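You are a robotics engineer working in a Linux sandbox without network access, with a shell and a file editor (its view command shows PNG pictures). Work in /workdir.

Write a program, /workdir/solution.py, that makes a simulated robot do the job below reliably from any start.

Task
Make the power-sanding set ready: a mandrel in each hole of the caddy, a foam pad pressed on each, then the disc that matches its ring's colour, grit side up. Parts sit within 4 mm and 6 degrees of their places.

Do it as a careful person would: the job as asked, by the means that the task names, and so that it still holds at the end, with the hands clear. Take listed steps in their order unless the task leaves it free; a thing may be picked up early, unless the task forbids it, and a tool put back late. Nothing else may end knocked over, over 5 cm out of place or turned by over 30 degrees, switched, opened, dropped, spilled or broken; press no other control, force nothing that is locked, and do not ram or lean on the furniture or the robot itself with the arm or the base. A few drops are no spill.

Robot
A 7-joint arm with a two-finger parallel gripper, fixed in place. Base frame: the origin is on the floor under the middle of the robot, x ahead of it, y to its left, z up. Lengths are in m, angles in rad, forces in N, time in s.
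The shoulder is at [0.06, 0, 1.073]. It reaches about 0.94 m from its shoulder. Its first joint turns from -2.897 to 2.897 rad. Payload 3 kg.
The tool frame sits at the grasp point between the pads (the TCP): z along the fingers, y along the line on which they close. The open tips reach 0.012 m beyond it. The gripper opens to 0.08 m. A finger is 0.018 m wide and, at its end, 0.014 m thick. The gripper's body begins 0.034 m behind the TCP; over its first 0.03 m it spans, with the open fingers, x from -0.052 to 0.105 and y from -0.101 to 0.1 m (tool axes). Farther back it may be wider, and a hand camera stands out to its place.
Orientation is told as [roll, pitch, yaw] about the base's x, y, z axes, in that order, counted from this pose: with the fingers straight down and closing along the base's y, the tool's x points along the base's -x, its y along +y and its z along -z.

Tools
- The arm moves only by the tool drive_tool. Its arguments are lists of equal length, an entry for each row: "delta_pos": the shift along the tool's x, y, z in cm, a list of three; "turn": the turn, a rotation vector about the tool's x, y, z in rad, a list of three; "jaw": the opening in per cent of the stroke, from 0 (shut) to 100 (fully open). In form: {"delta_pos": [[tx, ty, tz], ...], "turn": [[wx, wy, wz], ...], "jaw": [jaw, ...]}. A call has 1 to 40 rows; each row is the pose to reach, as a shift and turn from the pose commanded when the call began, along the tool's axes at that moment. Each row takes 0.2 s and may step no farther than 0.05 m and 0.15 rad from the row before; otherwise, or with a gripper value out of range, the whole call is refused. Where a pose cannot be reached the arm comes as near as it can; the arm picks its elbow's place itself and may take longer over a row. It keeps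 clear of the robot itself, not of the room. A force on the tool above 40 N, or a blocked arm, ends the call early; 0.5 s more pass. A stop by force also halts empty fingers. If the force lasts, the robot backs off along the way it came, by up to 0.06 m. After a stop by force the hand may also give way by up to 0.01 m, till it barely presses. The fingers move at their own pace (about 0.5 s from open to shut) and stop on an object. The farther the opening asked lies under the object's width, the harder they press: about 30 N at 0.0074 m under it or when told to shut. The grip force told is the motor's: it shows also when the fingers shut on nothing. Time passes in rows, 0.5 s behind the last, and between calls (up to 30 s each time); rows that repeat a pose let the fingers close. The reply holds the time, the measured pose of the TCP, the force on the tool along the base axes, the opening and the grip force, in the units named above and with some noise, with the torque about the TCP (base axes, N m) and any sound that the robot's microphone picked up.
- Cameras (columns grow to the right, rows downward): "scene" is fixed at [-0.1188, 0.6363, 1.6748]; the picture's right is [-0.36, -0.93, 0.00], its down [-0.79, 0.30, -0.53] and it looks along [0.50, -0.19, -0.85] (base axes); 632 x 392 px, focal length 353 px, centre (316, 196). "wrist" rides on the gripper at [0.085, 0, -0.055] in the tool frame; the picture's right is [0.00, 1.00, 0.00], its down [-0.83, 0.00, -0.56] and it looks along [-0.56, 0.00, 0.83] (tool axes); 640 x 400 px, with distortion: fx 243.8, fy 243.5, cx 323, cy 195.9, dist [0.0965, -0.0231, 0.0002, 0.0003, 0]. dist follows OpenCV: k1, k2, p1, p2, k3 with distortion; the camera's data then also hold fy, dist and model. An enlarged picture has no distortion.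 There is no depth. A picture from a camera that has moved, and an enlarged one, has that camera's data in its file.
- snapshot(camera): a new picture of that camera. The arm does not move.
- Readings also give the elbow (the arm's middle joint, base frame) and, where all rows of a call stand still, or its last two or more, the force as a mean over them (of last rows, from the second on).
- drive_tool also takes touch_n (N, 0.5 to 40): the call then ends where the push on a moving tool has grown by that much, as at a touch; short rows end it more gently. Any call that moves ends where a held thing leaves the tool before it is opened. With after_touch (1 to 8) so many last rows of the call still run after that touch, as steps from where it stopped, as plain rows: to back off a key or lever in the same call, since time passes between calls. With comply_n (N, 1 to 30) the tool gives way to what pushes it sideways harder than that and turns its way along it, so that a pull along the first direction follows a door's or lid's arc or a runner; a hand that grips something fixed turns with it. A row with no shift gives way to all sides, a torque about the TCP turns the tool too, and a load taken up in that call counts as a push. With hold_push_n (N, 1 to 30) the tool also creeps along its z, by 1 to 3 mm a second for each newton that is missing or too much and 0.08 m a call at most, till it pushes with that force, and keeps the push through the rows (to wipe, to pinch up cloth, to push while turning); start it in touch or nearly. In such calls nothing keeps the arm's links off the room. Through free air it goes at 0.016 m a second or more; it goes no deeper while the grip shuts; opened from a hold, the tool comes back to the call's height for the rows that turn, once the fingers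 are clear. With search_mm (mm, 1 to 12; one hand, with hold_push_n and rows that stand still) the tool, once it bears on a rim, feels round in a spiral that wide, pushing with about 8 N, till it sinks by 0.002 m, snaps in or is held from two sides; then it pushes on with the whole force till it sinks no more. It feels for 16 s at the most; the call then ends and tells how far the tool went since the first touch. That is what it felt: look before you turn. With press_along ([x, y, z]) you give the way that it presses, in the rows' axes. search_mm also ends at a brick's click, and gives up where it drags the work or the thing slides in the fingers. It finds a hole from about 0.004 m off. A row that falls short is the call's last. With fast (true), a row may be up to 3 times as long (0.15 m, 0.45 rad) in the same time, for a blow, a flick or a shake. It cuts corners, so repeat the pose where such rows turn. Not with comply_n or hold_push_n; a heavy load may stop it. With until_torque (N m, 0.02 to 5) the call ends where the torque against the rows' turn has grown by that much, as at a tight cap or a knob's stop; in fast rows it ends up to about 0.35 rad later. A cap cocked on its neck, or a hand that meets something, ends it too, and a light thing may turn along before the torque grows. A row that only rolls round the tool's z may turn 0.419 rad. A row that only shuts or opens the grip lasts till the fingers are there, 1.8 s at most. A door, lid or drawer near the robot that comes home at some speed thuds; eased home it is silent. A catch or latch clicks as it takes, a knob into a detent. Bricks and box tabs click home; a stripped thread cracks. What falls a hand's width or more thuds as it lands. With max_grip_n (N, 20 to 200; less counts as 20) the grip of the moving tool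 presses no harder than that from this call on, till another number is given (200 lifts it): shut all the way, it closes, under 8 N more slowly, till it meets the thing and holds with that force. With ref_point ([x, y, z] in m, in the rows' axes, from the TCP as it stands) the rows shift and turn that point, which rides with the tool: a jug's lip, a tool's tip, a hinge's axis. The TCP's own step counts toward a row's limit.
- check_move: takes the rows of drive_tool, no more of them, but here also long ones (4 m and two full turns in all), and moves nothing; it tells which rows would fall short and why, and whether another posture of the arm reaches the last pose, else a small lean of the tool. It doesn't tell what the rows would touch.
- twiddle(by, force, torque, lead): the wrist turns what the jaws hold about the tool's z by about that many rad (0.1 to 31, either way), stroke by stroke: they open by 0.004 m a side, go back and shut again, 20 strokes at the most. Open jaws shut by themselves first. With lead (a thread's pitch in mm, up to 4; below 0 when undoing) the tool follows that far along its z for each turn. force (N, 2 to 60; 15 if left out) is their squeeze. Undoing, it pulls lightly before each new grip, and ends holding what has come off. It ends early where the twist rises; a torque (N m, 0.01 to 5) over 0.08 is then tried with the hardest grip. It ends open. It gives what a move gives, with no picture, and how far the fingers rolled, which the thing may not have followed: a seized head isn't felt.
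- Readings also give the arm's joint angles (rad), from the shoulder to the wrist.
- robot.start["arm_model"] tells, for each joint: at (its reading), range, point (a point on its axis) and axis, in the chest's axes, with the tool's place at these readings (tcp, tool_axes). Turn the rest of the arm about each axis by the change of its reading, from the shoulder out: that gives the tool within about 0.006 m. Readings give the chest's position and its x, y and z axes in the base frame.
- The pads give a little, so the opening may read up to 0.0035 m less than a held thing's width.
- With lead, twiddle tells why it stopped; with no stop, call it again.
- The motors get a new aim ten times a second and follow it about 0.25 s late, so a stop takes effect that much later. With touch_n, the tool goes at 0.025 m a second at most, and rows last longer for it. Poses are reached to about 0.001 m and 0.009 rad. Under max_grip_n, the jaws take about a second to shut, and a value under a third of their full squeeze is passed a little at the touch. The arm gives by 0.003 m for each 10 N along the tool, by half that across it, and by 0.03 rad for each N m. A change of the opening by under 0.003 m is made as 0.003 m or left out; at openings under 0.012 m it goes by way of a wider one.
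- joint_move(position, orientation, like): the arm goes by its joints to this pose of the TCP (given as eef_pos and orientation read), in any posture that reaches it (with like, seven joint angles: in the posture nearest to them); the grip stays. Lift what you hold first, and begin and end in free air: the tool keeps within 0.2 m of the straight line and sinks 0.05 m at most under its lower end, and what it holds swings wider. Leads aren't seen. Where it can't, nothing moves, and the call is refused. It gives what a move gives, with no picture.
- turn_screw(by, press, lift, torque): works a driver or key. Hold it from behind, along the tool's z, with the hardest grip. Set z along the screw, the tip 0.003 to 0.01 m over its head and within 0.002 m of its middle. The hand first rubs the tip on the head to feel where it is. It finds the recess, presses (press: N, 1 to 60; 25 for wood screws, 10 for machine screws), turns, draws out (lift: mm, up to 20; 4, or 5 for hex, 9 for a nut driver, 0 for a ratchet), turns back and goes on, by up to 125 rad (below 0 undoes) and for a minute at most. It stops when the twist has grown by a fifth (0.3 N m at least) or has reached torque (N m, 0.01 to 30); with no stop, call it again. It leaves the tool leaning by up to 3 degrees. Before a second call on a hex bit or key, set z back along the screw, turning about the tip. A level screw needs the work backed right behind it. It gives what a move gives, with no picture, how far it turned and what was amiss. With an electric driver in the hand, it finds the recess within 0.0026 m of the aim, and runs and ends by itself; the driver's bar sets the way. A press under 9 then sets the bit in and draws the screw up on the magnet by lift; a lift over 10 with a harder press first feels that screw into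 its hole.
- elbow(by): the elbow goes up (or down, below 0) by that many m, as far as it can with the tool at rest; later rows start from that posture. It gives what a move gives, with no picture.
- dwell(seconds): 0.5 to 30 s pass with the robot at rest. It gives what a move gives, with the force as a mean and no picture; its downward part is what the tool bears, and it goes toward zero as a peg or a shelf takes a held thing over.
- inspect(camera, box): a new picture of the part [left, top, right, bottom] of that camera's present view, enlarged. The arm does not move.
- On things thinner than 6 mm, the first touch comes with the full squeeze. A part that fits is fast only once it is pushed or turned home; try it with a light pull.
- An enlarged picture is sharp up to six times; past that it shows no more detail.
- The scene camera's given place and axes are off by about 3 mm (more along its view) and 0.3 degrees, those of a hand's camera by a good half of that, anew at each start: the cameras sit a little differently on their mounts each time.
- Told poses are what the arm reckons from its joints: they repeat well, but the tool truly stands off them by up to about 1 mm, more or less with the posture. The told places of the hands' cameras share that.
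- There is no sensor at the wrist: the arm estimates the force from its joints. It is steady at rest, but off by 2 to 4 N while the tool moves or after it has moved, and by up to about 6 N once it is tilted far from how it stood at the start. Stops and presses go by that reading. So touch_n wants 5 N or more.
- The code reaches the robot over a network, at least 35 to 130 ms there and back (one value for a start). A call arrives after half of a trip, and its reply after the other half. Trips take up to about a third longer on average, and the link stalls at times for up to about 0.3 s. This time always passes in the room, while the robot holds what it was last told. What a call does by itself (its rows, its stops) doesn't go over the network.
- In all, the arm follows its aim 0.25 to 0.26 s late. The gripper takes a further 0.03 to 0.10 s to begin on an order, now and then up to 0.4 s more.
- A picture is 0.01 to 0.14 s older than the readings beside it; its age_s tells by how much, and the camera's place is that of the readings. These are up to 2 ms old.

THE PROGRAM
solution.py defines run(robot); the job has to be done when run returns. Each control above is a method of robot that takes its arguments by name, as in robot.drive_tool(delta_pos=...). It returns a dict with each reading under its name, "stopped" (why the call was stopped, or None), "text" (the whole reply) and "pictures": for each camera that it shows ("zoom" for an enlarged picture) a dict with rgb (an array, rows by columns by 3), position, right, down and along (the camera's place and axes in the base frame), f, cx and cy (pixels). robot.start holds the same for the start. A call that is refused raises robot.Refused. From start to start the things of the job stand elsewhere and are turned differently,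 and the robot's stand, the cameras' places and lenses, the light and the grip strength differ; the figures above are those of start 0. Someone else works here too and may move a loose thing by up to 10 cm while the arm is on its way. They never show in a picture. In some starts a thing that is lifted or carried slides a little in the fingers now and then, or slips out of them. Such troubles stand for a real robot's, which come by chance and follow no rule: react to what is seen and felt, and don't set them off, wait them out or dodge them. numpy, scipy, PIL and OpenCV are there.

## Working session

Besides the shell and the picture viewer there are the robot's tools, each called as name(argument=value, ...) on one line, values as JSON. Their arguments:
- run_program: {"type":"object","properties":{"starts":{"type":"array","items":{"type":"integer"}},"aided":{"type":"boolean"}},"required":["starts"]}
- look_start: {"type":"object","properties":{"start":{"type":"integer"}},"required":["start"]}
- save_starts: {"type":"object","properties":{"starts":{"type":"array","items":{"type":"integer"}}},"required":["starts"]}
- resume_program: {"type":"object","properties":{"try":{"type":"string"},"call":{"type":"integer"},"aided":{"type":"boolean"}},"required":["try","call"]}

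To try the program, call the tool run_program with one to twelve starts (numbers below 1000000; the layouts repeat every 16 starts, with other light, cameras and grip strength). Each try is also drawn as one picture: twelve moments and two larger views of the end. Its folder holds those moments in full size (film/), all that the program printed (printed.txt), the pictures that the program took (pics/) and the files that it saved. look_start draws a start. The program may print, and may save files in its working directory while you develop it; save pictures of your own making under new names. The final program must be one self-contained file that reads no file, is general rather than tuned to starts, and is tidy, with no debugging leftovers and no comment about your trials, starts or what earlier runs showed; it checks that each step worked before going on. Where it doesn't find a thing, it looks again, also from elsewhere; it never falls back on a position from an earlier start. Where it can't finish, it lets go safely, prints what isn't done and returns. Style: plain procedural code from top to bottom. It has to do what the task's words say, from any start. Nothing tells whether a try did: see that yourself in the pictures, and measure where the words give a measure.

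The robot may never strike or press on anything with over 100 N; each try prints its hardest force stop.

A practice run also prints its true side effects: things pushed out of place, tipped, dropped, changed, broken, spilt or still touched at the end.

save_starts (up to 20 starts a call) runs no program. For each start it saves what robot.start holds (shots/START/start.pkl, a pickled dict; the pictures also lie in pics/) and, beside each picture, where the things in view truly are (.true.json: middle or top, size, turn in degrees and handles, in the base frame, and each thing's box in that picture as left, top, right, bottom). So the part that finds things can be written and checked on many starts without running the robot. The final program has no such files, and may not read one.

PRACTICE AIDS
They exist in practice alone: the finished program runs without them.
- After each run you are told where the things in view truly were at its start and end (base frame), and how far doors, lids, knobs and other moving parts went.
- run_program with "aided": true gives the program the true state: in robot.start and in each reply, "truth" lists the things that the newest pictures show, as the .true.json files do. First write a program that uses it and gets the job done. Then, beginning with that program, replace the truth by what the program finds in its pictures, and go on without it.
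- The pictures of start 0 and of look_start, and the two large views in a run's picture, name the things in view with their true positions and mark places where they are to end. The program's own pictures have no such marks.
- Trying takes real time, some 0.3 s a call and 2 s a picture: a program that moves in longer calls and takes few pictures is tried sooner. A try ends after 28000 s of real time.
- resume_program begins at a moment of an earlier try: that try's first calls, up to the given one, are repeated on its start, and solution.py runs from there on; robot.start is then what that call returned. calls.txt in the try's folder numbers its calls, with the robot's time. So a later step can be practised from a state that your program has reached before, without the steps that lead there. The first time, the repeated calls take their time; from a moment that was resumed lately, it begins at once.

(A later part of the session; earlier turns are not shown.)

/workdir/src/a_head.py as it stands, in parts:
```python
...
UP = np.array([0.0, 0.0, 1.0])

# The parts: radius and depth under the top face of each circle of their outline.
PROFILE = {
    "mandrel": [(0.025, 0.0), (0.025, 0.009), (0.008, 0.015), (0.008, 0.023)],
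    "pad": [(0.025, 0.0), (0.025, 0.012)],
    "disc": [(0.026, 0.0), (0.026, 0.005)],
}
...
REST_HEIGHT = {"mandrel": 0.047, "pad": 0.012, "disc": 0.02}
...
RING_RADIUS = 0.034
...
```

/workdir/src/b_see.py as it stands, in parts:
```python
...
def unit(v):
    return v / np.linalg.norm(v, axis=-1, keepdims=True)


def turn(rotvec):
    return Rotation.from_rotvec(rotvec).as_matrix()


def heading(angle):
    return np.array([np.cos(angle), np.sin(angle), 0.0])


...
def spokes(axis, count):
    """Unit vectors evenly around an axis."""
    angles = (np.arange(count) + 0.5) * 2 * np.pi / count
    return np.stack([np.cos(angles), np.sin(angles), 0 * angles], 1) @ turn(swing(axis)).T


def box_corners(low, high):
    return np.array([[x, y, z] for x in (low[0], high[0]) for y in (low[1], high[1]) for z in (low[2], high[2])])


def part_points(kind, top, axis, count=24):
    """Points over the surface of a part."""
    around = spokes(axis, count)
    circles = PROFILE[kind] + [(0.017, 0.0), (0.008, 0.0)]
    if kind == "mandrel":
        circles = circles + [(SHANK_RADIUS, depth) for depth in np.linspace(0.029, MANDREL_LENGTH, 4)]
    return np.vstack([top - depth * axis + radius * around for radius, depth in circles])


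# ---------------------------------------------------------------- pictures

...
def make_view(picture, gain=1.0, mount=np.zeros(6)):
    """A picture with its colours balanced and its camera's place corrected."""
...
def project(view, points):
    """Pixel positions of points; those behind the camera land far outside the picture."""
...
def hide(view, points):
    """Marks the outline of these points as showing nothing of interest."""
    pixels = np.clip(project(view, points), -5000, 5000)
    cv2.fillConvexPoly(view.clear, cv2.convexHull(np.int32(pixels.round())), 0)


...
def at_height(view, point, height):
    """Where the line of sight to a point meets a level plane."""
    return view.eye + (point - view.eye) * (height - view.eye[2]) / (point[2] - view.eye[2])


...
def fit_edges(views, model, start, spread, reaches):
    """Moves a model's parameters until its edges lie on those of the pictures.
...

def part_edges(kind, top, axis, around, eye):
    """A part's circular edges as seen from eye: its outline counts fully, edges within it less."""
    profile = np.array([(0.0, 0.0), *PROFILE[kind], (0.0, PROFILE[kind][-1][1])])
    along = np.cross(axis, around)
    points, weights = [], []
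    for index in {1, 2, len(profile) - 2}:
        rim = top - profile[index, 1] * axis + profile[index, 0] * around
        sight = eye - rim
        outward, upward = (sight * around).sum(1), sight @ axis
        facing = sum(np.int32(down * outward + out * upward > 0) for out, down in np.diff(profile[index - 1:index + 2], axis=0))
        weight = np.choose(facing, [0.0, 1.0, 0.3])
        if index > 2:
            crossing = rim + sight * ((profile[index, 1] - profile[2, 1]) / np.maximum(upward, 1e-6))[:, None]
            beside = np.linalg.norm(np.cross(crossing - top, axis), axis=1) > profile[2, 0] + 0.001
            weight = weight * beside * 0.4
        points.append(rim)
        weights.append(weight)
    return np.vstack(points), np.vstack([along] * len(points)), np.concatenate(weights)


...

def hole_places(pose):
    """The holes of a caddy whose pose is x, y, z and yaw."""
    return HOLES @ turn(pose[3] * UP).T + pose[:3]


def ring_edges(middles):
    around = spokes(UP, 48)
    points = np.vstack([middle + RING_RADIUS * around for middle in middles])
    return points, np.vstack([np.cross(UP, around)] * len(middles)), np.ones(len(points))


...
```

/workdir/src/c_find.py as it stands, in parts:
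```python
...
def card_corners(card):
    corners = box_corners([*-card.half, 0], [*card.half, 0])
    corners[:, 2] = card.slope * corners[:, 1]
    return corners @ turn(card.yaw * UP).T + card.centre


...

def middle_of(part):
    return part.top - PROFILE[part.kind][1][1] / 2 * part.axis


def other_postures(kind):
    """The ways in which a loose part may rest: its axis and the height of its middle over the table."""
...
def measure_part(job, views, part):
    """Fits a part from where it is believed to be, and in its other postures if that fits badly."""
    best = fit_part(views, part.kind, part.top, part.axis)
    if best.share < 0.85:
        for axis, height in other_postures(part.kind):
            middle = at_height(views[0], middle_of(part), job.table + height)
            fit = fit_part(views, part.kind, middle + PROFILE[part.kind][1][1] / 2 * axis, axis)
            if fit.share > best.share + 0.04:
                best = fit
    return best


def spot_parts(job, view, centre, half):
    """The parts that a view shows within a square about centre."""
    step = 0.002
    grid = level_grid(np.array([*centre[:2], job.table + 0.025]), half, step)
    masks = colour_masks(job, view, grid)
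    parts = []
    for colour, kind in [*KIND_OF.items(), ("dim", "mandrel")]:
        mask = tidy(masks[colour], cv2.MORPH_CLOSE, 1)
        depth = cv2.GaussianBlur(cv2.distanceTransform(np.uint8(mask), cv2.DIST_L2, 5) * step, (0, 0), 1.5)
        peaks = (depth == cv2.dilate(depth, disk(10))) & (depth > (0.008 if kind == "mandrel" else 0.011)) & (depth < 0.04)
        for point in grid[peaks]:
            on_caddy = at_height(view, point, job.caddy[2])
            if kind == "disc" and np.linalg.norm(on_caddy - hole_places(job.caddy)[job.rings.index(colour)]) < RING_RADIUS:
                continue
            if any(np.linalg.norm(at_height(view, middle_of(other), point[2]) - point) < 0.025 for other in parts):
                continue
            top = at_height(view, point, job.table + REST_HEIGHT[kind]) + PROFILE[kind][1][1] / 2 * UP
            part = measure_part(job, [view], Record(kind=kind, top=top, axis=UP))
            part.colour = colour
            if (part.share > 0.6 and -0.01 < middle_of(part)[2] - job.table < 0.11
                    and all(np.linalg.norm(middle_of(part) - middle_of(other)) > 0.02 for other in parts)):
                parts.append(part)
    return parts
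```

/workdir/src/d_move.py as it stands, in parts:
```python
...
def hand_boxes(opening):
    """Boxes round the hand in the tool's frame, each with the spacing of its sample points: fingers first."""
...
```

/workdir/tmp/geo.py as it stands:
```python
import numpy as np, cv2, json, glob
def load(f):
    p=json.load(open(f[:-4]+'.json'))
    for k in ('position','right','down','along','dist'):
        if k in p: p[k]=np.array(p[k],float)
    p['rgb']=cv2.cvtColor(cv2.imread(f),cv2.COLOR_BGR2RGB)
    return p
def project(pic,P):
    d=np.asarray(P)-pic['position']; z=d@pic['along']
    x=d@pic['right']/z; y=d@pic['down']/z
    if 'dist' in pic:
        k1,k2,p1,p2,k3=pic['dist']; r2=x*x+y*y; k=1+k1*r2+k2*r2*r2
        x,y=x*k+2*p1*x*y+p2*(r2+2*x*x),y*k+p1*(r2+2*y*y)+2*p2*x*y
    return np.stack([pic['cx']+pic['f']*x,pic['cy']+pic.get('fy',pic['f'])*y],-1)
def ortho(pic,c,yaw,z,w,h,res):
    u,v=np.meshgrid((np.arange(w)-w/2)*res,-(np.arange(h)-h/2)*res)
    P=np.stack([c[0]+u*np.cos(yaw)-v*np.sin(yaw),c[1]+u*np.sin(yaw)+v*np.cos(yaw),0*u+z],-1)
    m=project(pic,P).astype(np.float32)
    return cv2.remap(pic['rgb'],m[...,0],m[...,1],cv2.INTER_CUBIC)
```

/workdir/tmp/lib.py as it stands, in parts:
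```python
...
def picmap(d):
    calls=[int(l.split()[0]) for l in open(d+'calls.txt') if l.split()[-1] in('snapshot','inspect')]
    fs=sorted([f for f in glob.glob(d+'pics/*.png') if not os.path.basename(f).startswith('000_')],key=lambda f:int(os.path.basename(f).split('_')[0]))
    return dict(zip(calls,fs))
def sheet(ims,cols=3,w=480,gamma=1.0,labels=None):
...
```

```bash
cd /workdir && cut -c1-140 runs/013_start0/log.txt | grep -v "views share 0.[89]" | awk '!(prev==$0); {prev=$0}' | sed -n '1,95p'
```

```text
[33] survey loose [10, 6, 6]
[33] study_table caddy [474.0, 536.1, 774.4, 2359.3] wpbgyr card True trays 5 loose [10, 6, 6]
[33] plan_grasp mandrel black at [945.1, -69.3, 767.6] tilt 67.9 -> None
[33] reach_for   False share 0.58 q [0.6, -0.2, 0.8, 2.1, 0.1, 1.5, -0.1]
[33] plan_grasp mandrel dim at [297.8, 163.0, 768.8] tilt 72.0 -> lean 26 yaw 10 gap 15.7 stretch 0.386 cost 0.45
[37] remeasure   1 views share 0.16 tilt 72.0 
[37] reach_for   False share 0.16 q [0.3, 0.2, 0.4, 2.4, -0.2, 1.4, 0.0]
[37] plan_grasp mandrel black at [578.4, 22.2, 765.5] tilt 70.9 -> lean 26 yaw 12 gap 8.3 stretch 0.608 cost 0.62
[41] remeasure   1 views share 0.06 tilt 70.9 
[41] reach_for   False share 0.06 q [0.0, 0.8, 0.1, 1.4, -0.1, 1.7, -0.1]
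[41] plan_grasp mandrel black at [667.6, -137.3, 767.4] tilt 70.8 -> lean 26 yaw 148 gap 14.8 stretch 0.471 cost 0.68
[46] remeasure   1 views share 0.18 tilt 70.8 
[46] reach_for   False share 0.18 q [-0.2, 0.4, -0.0, 2.2, -1.9, 0.4, -0.8]
[46] plan_grasp mandrel dim at [812.3, -273.9, 769.6] tilt 69.3 -> None
[46] reach_for   False share 0.18 q [-0.2, 0.4, -0.0, 2.2, -1.9, 0.4, -0.8]
[46] plan_grasp mandrel black at [184.7, 67.6, 770.3] tilt 61.8 -> None
[46] reach_for   False share 0.18 q [-0.2, 0.4, -0.0, 2.2, -1.9, 0.4, -0.8]
[46] plan_grasp mandrel black at [395.7, 819.3, 791.3] tilt 3.7 -> lean -39 yaw 158 gap 5.8 stretch 0.712 cost 1.83
[51] remeasure   1 views share 1.00 tilt 1.0 
[51] grasp_holds   no
[51] plan_grasp mandrel black at [396.5, 824.4, 785.2] tilt 1.0 -> lean -39 yaw 165 gap 3.4 stretch 0.714 cost 2.61
[55] remeasure   1 views share 1.00 tilt 0.5 
[60] reach_for   True share 0.99 q [1.0, 1.5, 0.6, 0.6, -1.2, 0.5, -2.3]
[63] measure_held   True share 0.65 top [3.6, -1.6, -0.4] axis [27.4, -8.9] w 33.7 f 29 
[66] measure_seat   hole 1 [0.4, 0.5, 0.2]
[67] measure_held   True share 0.77 top [3.4, -1.2, 1.4] axis [29.4, -5.2] w 33.3 f 28 
[69] measure_held   True share 0.78 top [3.3, -1.1, 1.7] axis [30.3, -4.3] w 33.3 f 28 
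[76] stay   ['hold_push_n', 'search_mm', 'press_along'] F [1.6, -0.3, 6.5] z 0.8201
[76] lower_mandrel   False off [7.0, 3.0, 22.9]
[80] measure_seat   hole 1 [0.8, 0.4, 0.4]
[81] measure_held   True share 0.78 top [4.3, -1.0, 0.7] axis [31.4, -4.2] w 33.3 f 28 
[83] measure_held   True share 0.86 top [4.7, -0.6, 1.5] axis [34.8, -1.9] w 33.3 f 28 
[90]   STOP drive_tool stopped in row 4: it sank and bears again, or is held from two sides; the commanded pose is now the measured o {} [0.
[90] stay   ['hold_push_n', 'search_mm', 'press_along'] F [2.5, -2.2, 5.6] z 0.8049
[91]   STOP drive_tool stopped in row 3: the force on the tool changed by as much as was asked; the commanded pose now lies on the ro {} [0.
[91] lower_mandrel   False off [3.5, 2.4, 7.5]
[95] measure_seat   hole 1 [1.0, 0.8, 0.3]
[96] measure_held   True share 1.00 top [4.5, -0.6, 1.7] axis [36.7, -2.1] w 33.3 f 29 
[98] measure_held   True share 1.00 top [4.4, -0.6, 1.8] axis [37.1, -2.2] w 33.3 f 28 
[105]   STOP drive_tool stopped in row 4: it sank and bears again, or is held from two sides; the commanded pose is now the measured o {} [0
[105] stay   ['hold_push_n', 'search_mm', 'press_along'] F [1.0, -2.0, 4.3] z 0.7976
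[106] lower_mandrel   True off [1.9, 1.5, 1.3]
[109] check_seated   True share 1.00 off [1.1, 0.6, 23.7] tilt 0.2 
[109] plan_grasp mandrel black at [269.4, 786.2, 790.4] tilt 0.7 -> lean -10 yaw 150 gap 9.9 stretch 0.702 cost 0.41
[118] reach_for   True share 0.98 q [1.0, 1.3, 0.7, 0.9, -0.9, 1.0, -2.3]
[121] measure_held   True share 0.91 top [1.9, -1.0, 0.5] axis [9.3, -3.3] w 33.5 f 29 ERR [1.4, 0.7, -0.1] truetilt 1
[124] measure_seat   hole 5 [0.2, 0.3, -0.1]
[125] measure_held   True share 0.93 top [1.9, -0.9, 0.4] axis [9.1, -3.2] w 33.5 f 29 ERR [1.9, 0.3, -0.6] truetilt 3
[127] measure_held   True share 0.94 top [2.2, -0.9, 0.3] axis [8.9, -3.1] w 33.5 f 29 ERR [1.5, -0.2, -0.1] truetilt 3
[134]   STOP drive_tool stopped in row 4: it sank and bears again, or is held from two sides; the commanded pose is now the measured o {} [0
[134] stay   ['hold_push_n', 'search_mm', 'press_along'] F [1.0, 0.5, 6.2] z 0.8094
[135]   STOP drive_tool stopped in row 3: the force on the tool changed by as much as was asked; the commanded pose now lies on the ro {} [0
[135] lower_mandrel   False off [6.5, 1.0, 10.9]
[139] measure_seat   hole 5 [-0.5, 0.2, 0.2]
[140] measure_held   True share 0.89 top [3.1, -0.8, -0.6] axis [13.0, -1.9] w 33.3 f 28 ERR [3.1, 0.5, 1.1] truetilt 8
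[142] measure_held   True share 0.88 top [2.9, -0.7, -0.3] axis [13.6, -1.8] w 33.3 f 29 ERR [2.2, 0.3, -0.0] truetilt 4
[149]   STOP drive_tool stopped in row 4: it sank and bears again, or is held from two sides; the commanded pose is now the measured o {} [0
[149] stay   ['hold_push_n', 'search_mm', 'press_along'] F [0.9, -0.7, 5.2] z 0.8076
[150]   STOP drive_tool stopped in row 3: the force on the tool changed by as much as was asked; the commanded pose now lies on the ro {} [0
[150] lower_mandrel   False off [5.3, 1.6, 9.7]
[154] measure_seat   hole 5 [-0.7, 0.1, 0.1]
[155] measure_held   True share 0.59 top [-0.7, -0.4, 5.3] axis [15.2, 0.4] w 33.1 f 28 ERR [2.3, 0.1, 0.3] truetilt 9
[157] measure_held   True share 0.58 top [1.9, -0.2, 5.3] axis [19.0, 1.1] w 33.1 f 28 ERR [2.5, 0.5, 0.1] truetilt 8
[164]   STOP drive_tool stopped in row 4: it sank and bears again, or is held from two sides; the commanded pose is now the measured o {} [0
[164] stay   ['hold_push_n', 'search_mm', 'press_along'] F [0.8, -1.4, 5.6] z 0.8126
[165]   STOP drive_tool stopped in row 3: the force on the tool changed by as much as was asked; the commanded pose now lies on the ro {} [0
[165] lower_mandrel   False off [5.6, 0.4, 8.9]
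[169] measure_seat   hole 5 [-0.8, -0.0, -0.5]
[170] measure_held   True share 0.85 top [2.7, -0.2, 3.6] axis [20.3, 0.9] w 33.1 f 28 ERR [2.2, 0.9, 0.9] truetilt 7
[172] measure_held   True share 0.86 top [2.6, -0.3, 3.7] axis [20.5, 0.5] w 33.1 f 28 ERR [3.2, 0.7, 1.3] truetilt 5
[179]   STOP drive_tool stopped in row 4: it sank and bears again, or is held from two sides; the commanded pose is now the measured o {} [0
[179] stay   ['hold_push_n', 'search_mm', 'press_along'] F [2.4, -0.6, 6.5] z 0.8121
[180]   STOP drive_tool stopped in row 3: the force on the tool changed by as much as was asked; the commanded pose now lies on the ro {} [0
[180] lower_mandrel   False off [5.7, 1.1, 11.2]
[184] plan_grasp mandrel black at [483.5, 636.3, 786.8] tilt 63.2 -> lean -52 yaw 139 gap -1.7 stretch 0.713 cost 7.10
[186] travel FAILED to [491.4, 640.4, 909.5] at [472.6, 614.4, 1067.9] q [0.8, 1.0, 0.4, 0.5, -0.2, 1.8, -2.4]
[186] plan_grasp mandrel black at [483.5, 636.3, 786.8] tilt 63.2 -> None
[186] reach_for   False share 0.36 q [0.8, 1.0, 0.4, 0.5, -0.2, 1.8, -2.4]
[186] plan_grasp mandrel black at [321.0, 641.2, 761.2] tilt 61.0 -> None
[186] reach_for   False share 0.36 q [0.8, 1.0, 0.4, 0.5, -0.2, 1.8, -2.4]
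[186] plan_grasp mandrel black at [176.7, 800.0, 781.9] tilt 1.4 -> lean -10 yaw 151 gap 14.9 stretch 0.701 cost 0.29
[195] reach_for   True share 0.97 q [1.2, 1.2, 0.4, 0.9, -0.6, 0.9, -2.4]
[198] measure_held   True share 0.99 top [1.8, -0.5, 0.1] axis [8.7, -2.5] w 33.1 f 29 ERR [0.4, 1.3, -0.4] truetilt 3
[202] measure_seat   hole 4 [-0.8, -0.2, 0.1]
[203] measure_held   True share 0.95 top [1.7, -0.4, 1.0] axis [7.2, -0.5] w 33.1 f 28 ERR [-0.3, -2.6, -0.4] truetilt 2
[205] measure_held   True share 0.96 top [1.9, -0.4, 0.7] axis [6.8, -0.7] w 33.1 f 28 ERR [-0.0, -2.6, 0.3] truetilt 1
[212]   STOP drive_tool stopped in row 4: it sank and bears again, or is held from two sides; the commanded pose is now the measured o {} [0
[212] stay   ['hold_push_n', 'search_mm', 'press_along'] F [0.5, -0.5, 6.3] z 0.7994
[213] lower_mandrel   True off [0.2, -3.3, 1.4]
[216] check_seated   True share 0.92 off [-1.2, -0.4, 22.6] tilt 0.4 ERR [-0.8, -0.5, -2.5] truetilt 0
[216] plan_grasp mandrel black at [98.9, 713.3, 780.0] tilt 2.2 -> lean 0 yaw 56 gap 25.7 stretch 0.639 cost 0.04
[225] reach_for   True share 0.95 q [1.3, 0.9, 0.3, 1.5, -0.3, 0.8, -0.8]
[228] measure_held   True share 0.99 top [1.7, -0.2, 0.3] axis [-1.9, 0.7] w 33.1 f 29 ERR [2.1, -2.3, -0.7] truetilt 0
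[231] measure_seat   hole 3 [-1.0, 0.2, -1.0]
[232] measure_held   True share 0.96 top [1.9, -0.1, 0.2] axis [-2.0, 1.6] w 33.1 f 29 ERR [-0.2, -3.0, -0.5] truetilt 1
```

```bash
cd /workdir/tmp && cat >> lib.py <<'E'
def dumps(p,who=None):
    for d in sorted(glob.glob(f'/workdir/runs/{p}*')):
        d+='/'; M=picmap(d)
        for e in pickle.load(open(d+'dump.pkl','rb')):
            if who and e['who'] not in who: continue
            e['job']=Record(**e['job']); e['file']=M[e['call']]; e['dir']=d; e['job'].reading=e['reading']
            yield e
def view_of(e):
    j=e['job']; pic=load(e['file']); v=make_view(pic,j.gain,j.mount); v.raw=pic['rgb']
    for low,high,_ in hand_boxes(e['reading']['gripper_width'])[:4]: hide(v,box_corners(low,high)@j.axes.T+j.position)
    if j.card and 'wrist' in e['file']: hide(v,card_corners(j.card))
    return v
def dots(v,P,W,im,col=(0,255,0),r=14):
    for p,w in zip(project(v,P),W):
        if w>0: cv2.circle(im,tuple(np.int32(np.clip(p,-999,3000)*16)),r,col,-1,cv2.LINE_AA,4)
E
cat > t5.py <<'E'
from lib import *
ims=[];lab=[];prev=-99
for e in dumps('013',['measure_held']):
    j=e['job']; h=j.held
    if abs(h.top[1])>0 : continue
    v=view_of(e); w=e['reading']['gripper_width']; lean=np.degrees(np.arcsin(-h.axis[0]))
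    if h.kind=='disc': continue
    top0=j.position+j.axes@h.top; ax=j.axes@h.axis; Y=j.axes[:,1]; X=np.cross(Y,ax); around=spokes(ax,72)
    def model(q,view):
        S=np.outer(Y,Y)*q[0]/.05+np.outer(X,X)*q[1]+np.outer(ax,ax)*q[2]
        mid=top0-ax*PROFILE[h.kind][1][1]/2+Y*q[3]+X*q[4]+ax*q[5]; top=mid+ax*PROFILE[h.kind][1][1]/2
        eye=mid+np.linalg.solve(S,view.eye-mid)
        P,D,W=part_edges(h.kind,top,ax,around,eye)
        return mid+(P-mid)@S,D@S,W
    q,sh=fit_edges([v],model,[w,1,1,0,0,0],[.003,.1,.1,.001,.0005,1e-5],[*np.geomspace(.003,.0006,6),.0005,.0005])
    print(e['dir'][-7:-1],e['call'],h.kind,'lean %3.0f'%lean,'w %.1f f %2.0f'%(w*1e3,e['reading']['gripper_force']),'dw %.1f'%((q[0]-w)*1e3),q[1:3],q[3:5]*1e3,'%.2f'%sh)
    if abs(lean)>20 or len(ims)<2:
        im=(255*(v.raw/255)**.6).astype(np.uint8); P,D,W=model(q,v); dots(v,P,W,im); im[v.clear==0]//=2; ims.append(im); lab.append(e['call'])
sheet(ims[:6],3,560,1,lab)
E
python3 t5.py
```

```text
start0 63 mandrel lean -39 w 33.7 f 29 dw 0.4 [1.   1.02] [0.07 0.29] 0.55
start0 121 mandrel lean -10 w 33.5 f 29 dw 0.9 [1.02 1.02] [ 0.07 -0.03] 0.64
start0 198 mandrel lean -10 w 33.1 f 29 dw 1.0 [1.   0.97] [-0.45  0.21] 0.70
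start0 228 mandrel lean   0 w 33.1 f 29 dw 1.0 [1.01 0.89] [-0.19 -0.32] 0.90
start0 257 mandrel lean   0 w 33.1 f 28 dw 0.9 [1.   1.02] [-0.33 -0.29] 0.99
start0 292 mandrel lean   0 w 33.5 f 26 dw 0.3 [0.99 1.02] [-0.66  0.43] 0.66
start0 322 mandrel lean   0 w 33.8 f 26 dw 1.6 [0.99 1.06] [-0.22  0.39] 0.77
start0 352 mandrel lean   0 w 33.5 f 28 dw 0.8 [1.01 1.03] [-0.46  0.04] 0.99
start0 382 mandrel lean   0 w 33.7 f 28 dw 0.9 [1.01 1.05] [-0.45  0.64] 0.99
start0 412 mandrel lean   0 w 33.3 f 29 dw 0.8 [0.99 1.06] [-0.47  0.32] 0.99
start0 537 pad lean  10 w 36.0 f 10 dw 0.6 [1.03 1.  ] [-0.48  0.52] 0.99
start0 569 pad lean -10 w 36.4 f 10 dw 0.7 [1.   0.93] [-0.45  0.06] 0.94
start0 600 pad lean -26 w 36.4 f 10 dw 1.3 [0.99 0.99] [ 0.51 -0.11] 0.29
start8 51 mandrel lean  45 w 33.1 f 29 dw -2.4 [0.97 1.08] [0.12 0.06] 0.44
start8 91 mandrel lean   0 w 33.1 f 28 dw 1.1 [1.06 0.87] [-0.79 -0.38] 0.73
start8 251 pad lean  18 w 36.1 f 10 dw 0.1 [0.88 1.1 ] [-0.63  0.86] 0.89
start8 293 pad lean   0 w 36.1 f 10 dw 1.5 [1.01 0.92] [-0.63  0.56] 0.99
start9 51 mandrel lean -10 w 33.4 f 28 dw 0.8 [0.98 1.02] [-0.02  0.14] 0.80
start9 80 mandrel lean   0 w 33.1 f 28 dw 1.6 [1.03 0.88] [ 0.   -0.77] 0.90
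start9 114 mandrel lean   0 w 33.3 f 29 dw 1.1 [1.03 0.89] [ 0.44 -0.6 ] 0.68
start9 143 mandrel lean   0 w 33.4 f 28 dw 0.9 [1.03 0.88] [ 0.34 -0.38] 0.86
start9 176 mandrel lean   0 w 33.4 f 26 dw 0.8 [1.03 0.86] [ 0.27 -0.45] 0.93
start9 278 pad lean   0 w 36.0 f 10 dw 0.9 [0.99 0.93] [-0.02  1.22] 0.96
start9 309 pad lean   0 w 36.0 f 11 dw 0.4 [0.94 0.94] [-0.01 -0.04] 0.95
start9 345 pad lean -18 w 36.0 f 10 dw 0.3 [0.99 1.06] [0.14 1.2 ] 0.79
start9 381 pad lean   0 w 35.8 f 10 dw 0.6 [0.99 0.9 ] [-0.1  -0.62] 0.89
start9 427 pad lean -26 w 36.2 f 10 dw 0.9 [0.99 0.98] [ 0.09 -0.61] 0.95
start9 447 pad lean  10 w 35.8 f 10 dw 0.6 [0.99 1.16] [-0.13  0.29] 0.54
```

View /workdir/tmp/a.png

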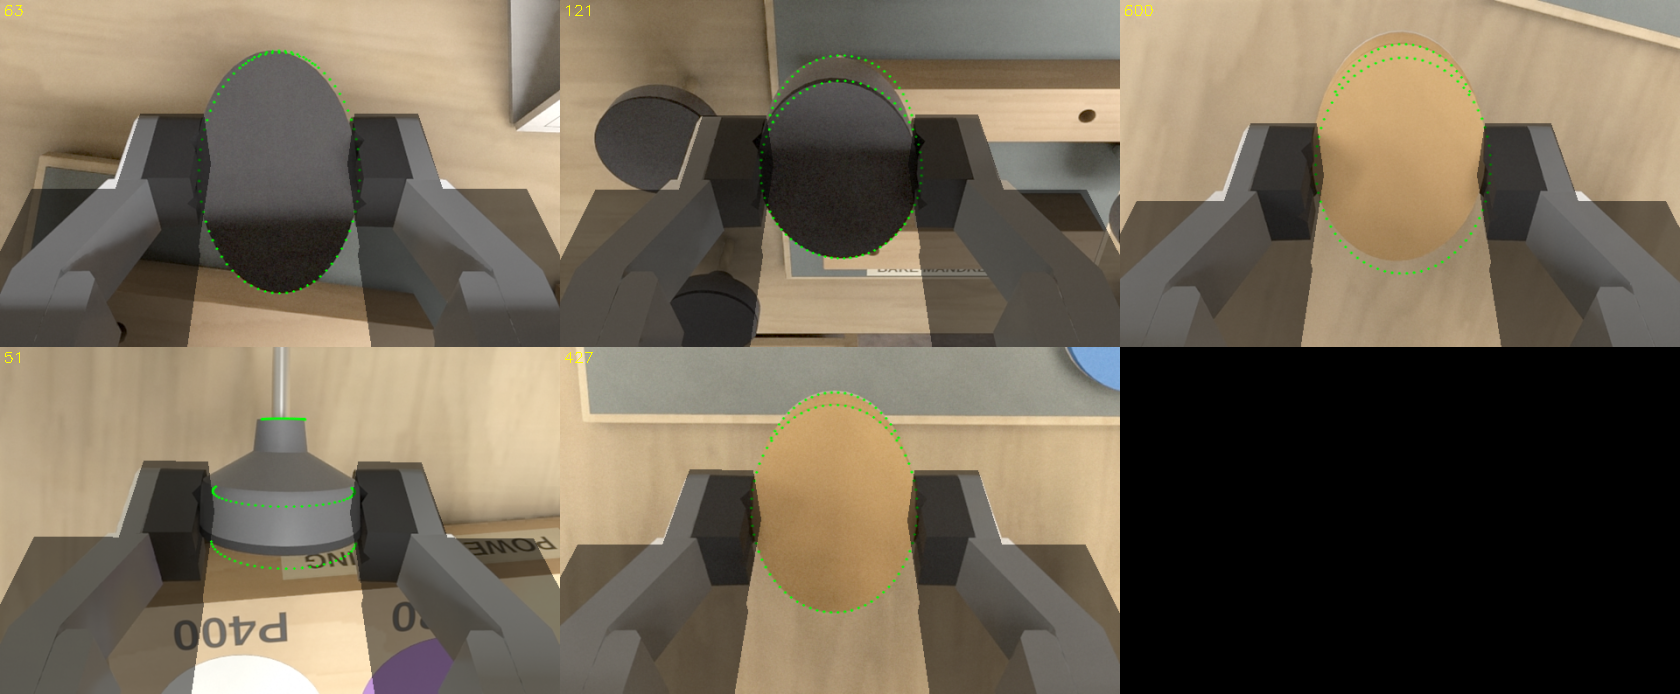

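```bash
cd /workdir && python3 - <<'E'
s=open('src/a_head.py').read()
a=s.index('# The parts: radius'); b=s.index('HUES =')
s=s[:a]+'''# The parts, in the order in which they go on: the radius and the depth under the top face of each circular edge.
PROFILE = {
    "mandrel": [(0.025, 0.0), (0.025, 0.0012), (0.025, 0.009), (0.008, 0.015), (0.007, 0.023), (0.003, 0.023), (0.003, 0.047)],
    "pad": [(0.025, 0.0), (0.025, 0.011), (0.025, 0.012)],
    "disc": [(0.026, 0.0), (0.026, 0.0038), (0.026, 0.005)],
}
KINDS = list(PROFILE)
THICKNESS = {"mandrel": 0.009, "pad": 0.012, "disc": 0.005}
RISE = {"mandrel": 0.023, "pad": 0.012, "disc": 0.005}
SHANK = 0.024
'''+s[b:]
open('src/a_head.py','w').write(s)

s=open('src/b_see.py').read()
a=s.index('def part_points'); b=s.index('# ---------------------------------------------------------------- pictures')
s=s[:a]+'''def part_at(kind, middle, axis):
    """A part, given by the middle of its wide end and by its axis, which points out of its top face."""
    return Record(kind=kind, top=middle + THICKNESS[kind] / 2 * axis, axis=axis)


def middle_of(part):
    return part.top - THICKNESS[part.kind] / 2 * part.axis


def part_points(part):
    """Points on the edges of a part."""
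    return np.vstack([part.top - depth * part.axis + radius * spokes(part.axis, 16) for radius, depth in PROFILE[part.kind]])


'''+s[b:]
a=s.index('def part_edges'); b=s.index('def hole_places')
s=s[:a]+'''def part_edges(kind, eye):
    """An upright part's circular edges about its middle, as seen from eye: its outline counts most."""
    profile = np.array([(0.0, 0.0), *PROFILE[kind], (0.0, PROFILE[kind][-1][1])]) - [0, THICKNESS[kind] / 2]
    radius, depth = profile[1:-1].T[..., None]
    points = radius[..., None] * AROUND - depth[..., None] * UP
    sight = eye - points
    outward, upward = (sight * AROUND).sum(2), sight[..., 2]
    out, down = np.diff(profile, axis=0).T[..., None]
    facing = np.int32(down[:-1] * outward + out[:-1] * upward > 0) + (down[1:] * outward + out[1:] * upward > 0)
    weights = np.choose(facing, [0.0, 1.0, 0.3]) * radius / radius[0]
    crossing = points + sight * ((depth - THICKNESS[kind] / 2) / np.maximum(upward, 1e-6))[..., None]
    weights[(radius < radius[0]) & (np.linalg.norm(crossing[..., :2], axis=2) < radius[0] + 0.001)] = 0
    return points.reshape(-1, 3), np.tile(np.cross(UP, AROUND), (len(points), 1)), weights.ravel()


def fit_part(views, part, reach=0.006, spread=(0.01, 0.01, 0.01, 0.1, 0.1), across=heading(0), width=None):
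    """Fits a part's pose to the pictures.

    spread is how far it may be shifted along, and tilted about, its own axes, of which y lies along across.
    width is what a soft part is squeezed to, roughly along across.
    """
    ahead = unit(np.cross(across, part.axis) + 1e-6)
    frame = np.column_stack([ahead, np.cross(part.axis, ahead), part.axis])

    def pose(values):
        return middle_of(part) + frame @ values[:3], frame @ turn([*values[3:5], 0])

    def model(values, view):
        middle, shape = pose(values)
        if width:
            line = heading(np.pi / 2 + values[6])
            shape = shape @ (np.eye(3) + np.outer(line, line) * (values[5] / PROFILE[part.kind][0][0] / 2 - 1))
        points, directions, weights = part_edges(part.kind, np.linalg.solve(shape, view.eye - middle))
        return middle + points @ shape.T, directions @ shape.T, weights

    start, spread = ([0] * 5 + [width, 0], [*spread, 0.0001, 0.1]) if width else ([0] * 5, spread)
    values, share = fit_edges(views, model, start, spread, [*np.geomspace(reach, 0.0005, 6), 0.0004, 0.0004])
    middle, axes = pose(values)
    return Record(**vars(part_at(part.kind, middle, axes[:, 2])), share=share, values=values, model=model)


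'''+s[b:]
s=s.replace('''def box_corners''','''AROUND = spokes(UP, 72)


def box_corners''')
s=s.replace('''    around = spokes(UP, 48)
    points = np.vstack([middle + RING_RADIUS * around for middle in middles])
    return points, np.vstack([np.cross(UP, around)] * len(middles)), np.ones(len(points))''','''    points = np.vstack([middle + RING_RADIUS * AROUND for middle in middles])
    return points, np.tile(np.cross(UP, AROUND), (len(middles), 1)), np.ones(len(points))''')
open('src/b_see.py','w').write(s)

s=open('src/c_find.py').read()
s=s.replace('''def middle_of(part):
    return part.top - PROFILE[part.kind][1][1] / 2 * part.axis


''','')
s=s.replace('fit_part(views, part.kind, part.top, part.axis)','fit_part(views, part)')
s=s.replace('''            middle = at_height(views[0], middle_of(part), job.table + height)
            fit = fit_part(views, part.kind, middle + PROFILE[part.kind][1][1] / 2 * axis, axis)
''','''            fit = fit_part(views, part_at(part.kind, at_height(views[0], middle_of(part), job.table + height), axis))
''')
s=s.replace('''            top = at_height(view, point, job.table + REST_HEIGHT[kind]) + PROFILE[kind][1][1] / 2 * UP
            part = measure_part(job, [view], Record(kind=kind, top=top, axis=UP))
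''','''            part = measure_part(job, [view], part_at(kind, at_height(view, point, job.table + REST_HEIGHT[kind]), UP))
''')
open('src/c_find.py','w').write(s)
E
cd tmp && cat > t6.py <<'E'
from lib import *
import copy
ims=[];lab=[]
sp=eval(sys.argv[1]); kinds=sys.argv[2].split(','); show=[int(a) for a in sys.argv[3:]]
cur=None
for e in dumps('013',['measure_held']):
    j=e['job']; h=j.held
    if h.kind not in kinds: continue
    if abs(h.top[1])==0: 
        nom=copy.deepcopy(h); cur=copy.deepcopy(h); n=0
        print('\n%s %d %s lean %3.0f'%(e['dir'][-3:-1],e['call'],h.kind[0],np.degrees(np.arcsin(-h.axis[0]))),end='')
    n+=1
    if n>3: continue
    v=view_of(e); w=e['reading']['gripper_width']; f=e['reading']['gripper_force']
    p=Record(kind=h.kind,top=j.position+j.axes@cur.top,axis=j.axes@cur.axis)
    r=fit_part([v],p,0.003,sp,j.axes[:,1],None if h.kind=='disc' else w+0.0004+2e-5*f)
    cur.top=(r.top-j.position)@j.axes; cur.axis=r.axis@j.axes
    X=np.cross([0,1,0],nom.axis); d=middle_of(cur)-middle_of(nom)
    print(' | %5.1f %4.1f %4.1f t %5.1f %4.1f s%.2f'%(d@X*1e3,d[1]*1e3,d@nom.axis*1e3,cur.axis@X*57.3,cur.axis[1]*57.3,r.share),end='')
    if e['call'] in show:
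        im=(255*(v.raw/255)**.6).astype(np.uint8); P,D,W=r.model(r.values,v); dots(v,P,W,im); ims.append(im); lab.append(e['call'])
print()
if ims: sheet(ims[:6],3,560,1,lab)
E
python3 t6.py "(.0004,.0005,.003,.005,.01)" mandrel,pad,disc
```

```text
t0 63 m lean -39 |   0.3 -0.5 -0.3 t  -0.2  0.0 s0.99 |  -0.6 -0.5 -1.2 t  -0.5  0.0 s0.97 |  -0.7 -0.5 -1.1 t  -0.7  0.0 s1.00
t0 121 m lean -10 |   0.1 -0.5  0.1 t  -0.5 -0.0 s0.99 |   0.2 -0.5 -0.1 t  -0.7 -0.0 s0.98 |   0.2 -0.5 -0.1 t  -0.8 -0.1 s0.99
t0 198 m lean -10 |   0.0 -0.1  0.6 t   0.1 -0.0 s0.94 |   0.3 -0.3 -0.7 t   1.2 -0.0 s0.92 |   0.2 -0.3 -0.5 t   1.4 -0.0 s0.97
t0 228 m lean   0 |  -0.0 -0.3 -0.2 t   0.5  0.0 s0.90 |  -0.1 -0.4 -0.2 t   0.6  0.0 s0.92 |  -0.3 -0.4 -0.1 t   0.7  0.0 s0.93
t0 257 m lean   0 |  -0.2 -0.3 -0.0 t  -0.3 -0.0 s0.92 |  -0.4 -0.3  0.0 t  -0.2 -0.1 s0.92 |  -0.4 -0.3 -0.1 t  -0.1 -0.1 s0.93
t0 292 m lean   0 |   0.2 -0.2  0.5 t  -0.1 -0.0 s0.90 |   0.5 -0.4  0.4 t   0.1 -0.0 s0.87 |   0.7 -0.4  0.3 t  -0.1 -0.1 s0.89
t0 322 m lean   0 |   0.1 -0.4  0.6 t   0.4 -0.0 s0.93 |   0.1 -0.4  0.6 t   0.5 -0.0 s0.91 |   0.1 -0.4  0.6 t   0.5 -0.0 s0.91
t0 352 m lean   0 |  -0.2 -0.4  0.2 t  -0.6 -0.0 s0.97 |  -0.3 -0.4 -2.4 t  -0.5 -0.0 s0.95 |  -0.4 -0.4 -2.3 t  -0.5 -0.0 s0.92
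t0 382 m lean   0 |  -0.1 -0.5  0.6 t  -0.5  0.0 s0.97 |  -0.0 -0.4  0.5 t  -0.6  0.0 s0.94 |  -0.0 -0.4  0.5 t  -0.7  0.0 s0.93
t0 412 m lean   0 |   0.2 -0.5  0.3 t   0.3  0.0 s0.94
t0 537 p lean  10 |  -0.1 -0.4  0.2 t  -0.7 -0.0 s0.97
t0 569 p lean -10 |   0.0 -0.4 -0.4 t  -0.0  0.0 s0.86
t0 600 p lean -26 |  -0.1  0.1 -4.1 t   0.1  0.0 s0.38
t8 51 m lean  45 |   0.2 -0.0 -1.5 t  -0.5  0.0 s0.66 |   0.3 -0.2 -1.5 t  -0.7 -0.0 s0.71 |   0.3 -0.3 -1.5 t  -0.8 -0.0 s0.70
t8 91 m lean   0 |  -0.3 -0.5 -1.0 t  -0.1 -0.0 s0.90 |  -0.3 -0.5 -1.0 t   0.1 -0.1 s0.89 |  -0.4 -0.5 -1.0 t   0.1 -0.1 s0.93
t8 251 p lean  18 |  -0.1 -0.6  0.3 t  -0.0  0.0 s0.94 |  -0.1 -0.6  0.4 t  -0.1  0.0 s0.95 |  -0.3 -0.6  0.4 t   0.0  0.0 s0.94
t8 293 p lean   0 |   0.1 -0.6  0.2 t   0.7  0.0 s0.74 |  -0.6 -0.6  0.3 t  -0.1  0.0 s0.94 |  -1.0 -0.7  0.6 t   0.0  0.0 s0.96
t8 324 d lean  10 |   0.1 -0.6  0.1 t  -0.4  0.1 s0.80 |   0.2 -0.6 -0.0 t  -0.4  0.1 s0.78 |   0.3 -0.6 -0.1 t  -0.5  0.2 s0.78
t8 360 d lean -18 |  -0.1 -0.4  1.1 t  -0.0 -0.0 s0.64 |  -0.1 -0.4  1.1 t   0.0 -0.0 s0.63 |  -0.2 -0.4  1.1 t   0.0 -0.0 s0.62
t9 51 m lean -10 |   0.3 -0.2  0.1 t   0.5  0.0 s0.90 |   0.3 -0.2  0.1 t   0.5  0.0 s0.92 |   0.2 -0.2  0.1 t   0.5  0.1 s0.93
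t9 80 m lean   0 |  -0.2  0.2 -0.6 t  -0.3 -0.1 s0.82 |  -0.5 -0.0 -0.4 t  -0.2 -0.0 s0.90 |  -0.7 -0.0 -0.3 t  -0.0 -0.0 s0.90
t9 114 m lean   0 |  -0.0  0.1 -1.1 t   0.7 -0.0 s0.88 |  -0.1  0.2 -1.0 t   0.9 -0.0 s0.92 |  -0.1  0.2 -0.9 t   0.9 -0.1 s0.88
t9 143 m lean   0 |  -0.2  0.1 -0.3 t  -0.2  0.0 s0.87 |  -0.4  0.1 -0.1 t  -0.1  0.0 s0.86 |  -0.4  0.1 -0.1 t   0.0  0.0 s0.85
t9 176 m lean   0 |  -0.2  0.1 -0.4 t  -0.1  0.0 s0.94 |  -0.2  0.1 -0.4 t  -0.1 -0.0 s0.82 |  -0.2  0.1 -0.3 t  -0.1 -0.0 s0.91
t9 278 p lean   0 |   0.6  0.0  0.1 t   0.6 -0.0 s0.93 |   0.6  0.0  0.0 t   0.6 -0.0 s0.93 |   0.4 -0.0  0.2 t   0.7 -0.0 s0.97
t9 309 p lean   0 |   0.2  0.1 -0.9 t   0.7 -0.0 s0.61 |   0.8 -0.0 -0.9 t   1.7 -0.0 s0.84 |   0.6 -0.0 -0.8 t   1.8 -0.0 s0.97
t9 345 p lean -18 |   1.1  0.1  0.4 t   0.2 -0.0 s0.88 |   1.4  0.0 -0.1 t   0.0 -0.0 s0.84 |   1.5  0.0 -0.1 t  -0.1 -0.0 s0.97
t9 381 p lean   0 |  -0.3 -0.0 -0.9 t   0.0  0.0 s0.93 |  -0.4 -0.1 -0.8 t   0.2  0.1 s0.97 |  -0.7 -0.1 -0.6 t   0.2  0.1 s0.97
t9 427 p lean -26 |  -0.3  0.1 -0.6 t   0.4 -0.0 s0.89
t9 447 p lean  10 |   0.4  0.0  1.0 t   0.4  0.0 s0.87 |   0.5  0.0  0.9 t   0.3  0.0 s0.97 |   0.4  0.1  1.0 t   0.2  0.1 s0.98
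t9 479 d lean -10 |  -0.0  0.3  0.4 t  -0.1  0.0 s0.51 |   0.0  0.2  0.4 t  -0.1  0.1 s0.52 |  -0.2 -0.0  0.3 t  -0.3  0.1 s0.65
t9 518 d lean   0 |   0.1  0.1  0.6 t  -0.0 -0.0 s0.52 |   0.1  0.4  0.9 t  -0.0  0.0 s0.49 |   0.2  0.1  0.4 t  -0.0  0.0 s0.56
t9 553 d lean  18 |   0.0 -0.5  0.7 t   0.3 -0.2 s0.74 |   0.0 -0.6  0.6 t   0.6 -0.3 s0.74 |  -0.0 -0.5  0.6 t   0.5 -0.4 s0.78
```

```bash
cd /workdir && cut -c1-130 runs/013_start8/log.txt | grep -v "views share 0.[89]" | grep -v "reach_for   False" | sed -n '1,48p'; echo; cut -c1-130 runs/013_start9/log.txt | grep -E "None|False|survey|study" | grep -v "reach_for   False" | uniq | head -30
```

```text
[33] survey loose [8, 6, 6]
[33] study_table caddy [552.1, 285.8, 775.5, 941.9] wpbgyr card True trays 6 loose [8, 6, 6]
[33] plan_grasp mandrel black at [726.2, -340.1, 762.5] tilt 70.2 -> lean 39 yaw 73 gap 9.9 stretch 0.701 cost 1.12
[38] remeasure   1 views share 0.07 tilt 70.2 
[38] plan_grasp mandrel black at [384.2, 332.0, 769.1] tilt 67.7 -> lean 45 yaw -85 gap 3.5 stretch 0.388 cost 2.89
[45] remeasure   2 views share 0.72 tilt 67.5 ERR [-0.6, -1.2, 0.5] truetilt 68
[48] reach_for   True share 0.82 q [0.3, 0.5, 0.4, 2.4, 0.6, 0.4, 0.8]
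[51] measure_held   True share 0.83 top [-2.0, -0.6, 3.3] axis [-39.3, -0.5] w 33.1 f 29 ERR [-0.6, -0.1, 0.0] truetilt 67
[54] measure_seat   hole 0 [-0.2, 0.1, 0.2]
[55] measure_held   True share 0.43 top [-4.9, -0.8, 6.4] axis [-38.7, -0.7] w 33.1 f 28 ERR [3.1, -2.2, -1.1] truetilt 1
[57] measure_held   True share 0.92 top [-5.0, -0.5, 6.4] axis [-38.7, -0.5] w 33.1 f 29 ERR [2.4, -2.8, -1.4] truetilt 1
[64]   STOP drive_tool stopped in row 4: it sank and bears again, or is held from two sides; the commanded pose is now the measure
[64] stay   ['hold_push_n', 'search_mm', 'press_along'] F [2.5, 1.5, 6.0] z 0.8000
[65] lower_mandrel   True off [3.8, -3.5, -0.0]
[68] check_seated   True share 0.88 off [0.2, -0.2, 22.1] tilt 1.4 ERR [0.6, -0.3, -1.9] truetilt 0
[68] plan_grasp mandrel black at [556.3, -386.8, 770.5] tilt 60.7 -> lean 18 yaw -7 gap 17.4 stretch 0.709 cost 0.68
[70] travel FAILED to [584.2, -416.6, 876.8] at [541.5, -380.9, 1069.5] q [2.2, -1.0, -2.5, 0.6, -0.3, 2.4, 0.3]
[70] plan_grasp mandrel black at [556.3, -386.8, 770.5] tilt 60.7 -> lean 39 yaw -8 gap 19.0 stretch 0.626 cost 1.02
[74] remeasure   1 views share 0.08 tilt 60.7 
[74] plan_grasp mandrel black at [508.4, 679.6, 782.4] tilt 3.0 -> lean 33 yaw -64 gap 5.7 stretch 0.702 cost 1.35
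[76] travel FAILED to [474.7, 686.1, 894.3] at [494.0, 463.4, 893.3] q [2.9, -1.5, -1.6, 2.0, -1.9, 1.6, 1.9]
[76] plan_grasp mandrel black at [508.4, 679.6, 782.4] tilt 3.0 -> lean -52 yaw 117 gap 9.4 stretch 0.695 cost 2.10
[77] travel FAILED to [458.2, 687.7, 880.2] at [493.9, 463.5, 893.2] q [2.9, -1.5, -1.6, 2.0, -1.9, 1.6, 1.9]
[77] plan_grasp mandrel black at [508.4, 679.6, 782.4] tilt 3.0 -> lean -45 yaw 139 gap 1.7 stretch 0.658 cost 2.66
[78] travel FAILED to [464.9, 669.1, 886.6] at [493.8, 463.7, 893.5] q [2.9, -1.5, -1.6, 2.0, -1.9, 1.6, 1.9]
[78] plan_grasp mandrel black at [508.4, 679.6, 782.4] tilt 3.0 -> lean 39 yaw -41 gap -0.6 stretch 0.664 cost 7.90
[79] travel FAILED to [470.0, 670.6, 891.0] at [494.8, 463.8, 893.3] q [2.9, -1.5, -1.6, 2.0, -1.9, 1.6, 1.9]
[79] plan_grasp mandrel black at [508.4, 679.6, 782.4] tilt 3.0 -> None
[79] plan_grasp mandrel black at [271.5, 400.3, 791.4] tilt 2.5 -> lean 0 yaw -17 gap 12.1 stretch 0.380 cost 0.24
[88] reach_for   True share 0.92 q [2.7, -1.4, -1.8, 2.4, -1.6, 1.3, 1.2]
[91] measure_held   True share 0.95 top [1.9, -0.7, 1.1] axis [-1.3, -1.3] w 33.1 f 28 ERR [-1.6, -2.7, 0.0] truetilt 2
[94] measure_seat   hole 5 [-0.1, 0.0, -0.2]
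[95] measure_held   True share 0.97 top [1.8, -0.7, 1.2] axis [-1.2, -1.2] w 33.1 f 29 ERR [-2.8, -1.1, 0.8] truetilt 1
[97] measure_held   True share 0.99 top [1.8, -0.7, 1.2] axis [-1.2, -1.2] w 33.1 f 29 ERR [-2.6, -1.5, 0.7] truetilt 1
[104]   STOP drive_tool stopped in row 4: it sank and bears again, or is held from two sides; the commanded pose is now the measur
[104] stay   ['hold_push_n', 'search_mm', 'press_along'] F [-0.4, 0.3, 3.8] z 0.8010
[105] lower_mandrel   True off [-1.4, 0.2, 1.5]
[108] check_seated   True share 0.96 off [-0.2, 0.5, 22.7] tilt 0.1 ERR [-0.8, -1.0, -1.4] truetilt 0
[108] plan_grasp mandrel black at [347.5, 666.8, 780.9] tilt 2.5 -> lean 0 yaw -14 gap 19.2 stretch 0.652 cost 0.09
[109] travel FAILED to [347.9, 669.5, 902.3] at [534.5, 444.7, 867.0] q [2.9, -1.5, -1.6, 1.7, -1.5, 1.5, 1.0]
[109] plan_grasp mandrel black at [347.5, 666.8, 780.9] tilt 2.5 -> lean 0 yaw 8 gap 21.7 stretch 0.652 cost 0.10
[110] travel FAILED to [347.9, 669.5, 902.3] at [533.6, 445.1, 866.7] q [2.9, -1.6, -1.6, 1.7, -1.6, 1.6, 0.9]
[110] plan_grasp mandrel black at [347.5, 666.8, 780.9] tilt 2.5 -> lean 0 yaw 31 gap 21.4 stretch 0.652 cost 0.13
[111] travel FAILED to [347.9, 669.5, 902.3] at [532.9, 445.2, 867.4] q [2.9, -1.6, -1.6, 1.7, -1.6, 1.6, 0.9]
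[111] plan_grasp mandrel black at [347.5, 666.8, 780.9] tilt 2.5 -> lean 0 yaw 53 gap 22.8 stretch 0.652 cost 0.16
[112] travel FAILED to [347.9, 669.5, 902.3] at [532.8, 445.4, 867.3] q [2.9, -1.5, -1.6, 1.7, -1.6, 1.6, 0.9]
[112] plan_grasp mandrel black at [347.5, 666.8, 780.9] tilt 2.5 -> lean 0 yaw 76 gap 23.3 stretch 0.652 cost 0.20
[113] travel FAILED to [347.9, 669.5, 902.3] at [531.3, 446.2, 867.2] q [2.9, -1.5, -1.6, 1.7, -1.6, 1.6, 0.9]

[33] survey loose [12, 6, 6]
[33] study_table caddy [494.7, 400.6, 775.0, 2375.9] wpbgyr card True trays 5 loose [12, 6, 6]
[33] plan_grasp mandrel black at [920.9, -268.6, 766.6] tilt 72.8 -> None
[33] plan_grasp mandrel black at [809.8, -238.7, 768.9] tilt 70.7 -> None
[33] plan_grasp mandrel dim at [789.5, -296.5, 773.6] tilt 66.4 -> None
[33] plan_grasp mandrel black at [744.5, -209.3, 768.3] tilt 69.3 -> None
[33] plan_grasp mandrel black at [777.5, -231.4, 769.6] tilt 68.0 -> None
[33] plan_grasp mandrel dim at [179.7, 554.5, 764.4] tilt 65.0 -> None
[191] plan_grasp mandrel black at [920.9, -268.6, 766.6] tilt 72.8 -> None
[191] plan_grasp mandrel black at [809.8, -238.7, 768.9] tilt 70.7 -> None
[191] plan_grasp mandrel dim at [789.5, -296.5, 773.6] tilt 66.4 -> None
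[191] plan_grasp mandrel black at [744.5, -209.3, 768.3] tilt 69.3 -> None
[191] plan_grasp mandrel black at [777.5, -231.4, 769.6] tilt 68.0 -> None
[191] plan_grasp mandrel dim at [179.7, 554.5, 764.4] tilt 65.0 -> None
[191] plan_grasp mandrel black at [920.9, -268.6, 766.6] tilt 72.8 -> None
[191] plan_grasp mandrel black at [809.8, -238.7, 768.9] tilt 70.7 -> None
[191] plan_grasp mandrel dim at [789.5, -296.5, 773.6] tilt 66.4 -> None
[191] plan_grasp mandrel black at [744.5, -209.3, 768.3] tilt 69.3 -> None
[191] plan_grasp mandrel black at [777.5, -231.4, 769.6] tilt 68.0 -> None
[191] plan_grasp mandrel dim at [179.7, 554.5, 764.4] tilt 65.0 -> None
[206] survey loose [7, 6, 6]
[227] survey loose [10, 6, 6]
[227] plan_grasp mandrel dim at [848.2, -374.0, 761.4] tilt 66.8 -> None
[227] plan_grasp mandrel dim at [980.3, -132.9, 781.8] tilt 36.5 -> None
[237] plan_grasp mandrel dim at [270.4, -196.1, 765.2] tilt 69.8 -> None
[237] plan_grasp mandrel black at [327.6, -219.2, 763.3] tilt 69.5 -> None
[237] plan_grasp mandrel dim at [810.5, -328.1, 783.1] tilt 37.1 -> None
[237] plan_grasp mandrel dim at [848.2, -374.0, 761.4] tilt 66.8 -> None
[237] plan_grasp mandrel dim at [980.3, -132.9, 781.8] tilt 36.5 -> None
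[237] plan_grasp mandrel dim at [270.4, -196.1, 765.2] tilt 69.8 -> None
```

```bash
cd /workdir && cut -c1-150 runs/012_start2/log.txt | grep -E "^\[(29[0-9]|3[01][0-9])\]"; grep -c sound runs/012_start2/log.txt; grep -oE "\{'[^}]+\}" runs/01[23]*/log.txt | sort | uniq -c | sort -rn | head -5
```

```text
[290] reach_for   True share 0.93 q [-0.1, 0.5, 0.3, 2.3, -0.5, 0.3, -2.0]
[293] measure_held   True share 0.89 top [-0.8, -0.2, 3.1] axis [-1.4, 0.7] w 36.4 f 10 ERR [0.1, 0.2, -0.6] truetilt 0
[296] measure_seat   hole 2 [-0.3, 0.3, -0.2]
[297] measure_held   True share 0.89 top [-0.5, -0.3, 2.9] axis [-1.7, 0.7] w 36.4 f 10 ERR [0.2, -0.1, -0.1] truetilt 2
[299] measure_held   True share 0.99 top [0.8, -0.4, 5.5] axis [-0.6, 0.2] w 36.4 f 10 ERR [1.8, -0.6, -0.4] truetilt 2
[301]   STOP drive_tool stopped in row 4: the force on the tool changed by as much as was asked; the commanded pose now lies on the ro {} [0.5332, 0.4
[304] check_seated   True share 0.99 off [-0.3, -0.3, 34.7] tilt 0.3 ERR [0.8, 0.1, -0.8] truetilt 0
[308] stay   ['hold_push_n', 'press_along'] F [-5.8, -7.0, 20.9] z 0.8232
[311] press   True
[312] check_seated   True share 0.98 off [-0.3, -0.2, 35.0] tilt 0.3 ERR [0.8, 0.2, -0.5] truetilt 0
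[312] plan_grasp pad orange at [808.4, 2.8, 753.5] tilt 17.3 -> lean -18 yaw 127 gap 7.0 stretch 0.669 cost 0.44
[316] remeasure   1 views share 0.89 tilt 0.3 ERR [128.4, -53.3, -9.4] truetilt 0
[316] grasp_holds   no
[316] plan_grasp pad orange at [804.4, 3.7, 751.6] tilt 0.3 -> lean 0 yaw 127 gap 2.9 stretch 0.667 cost 0.85
0
      1 runs/013_start9/log.txt:{'heard': 'thud'}
      1 runs/013_start0/log.txt:{'heard': 'thud'}
```

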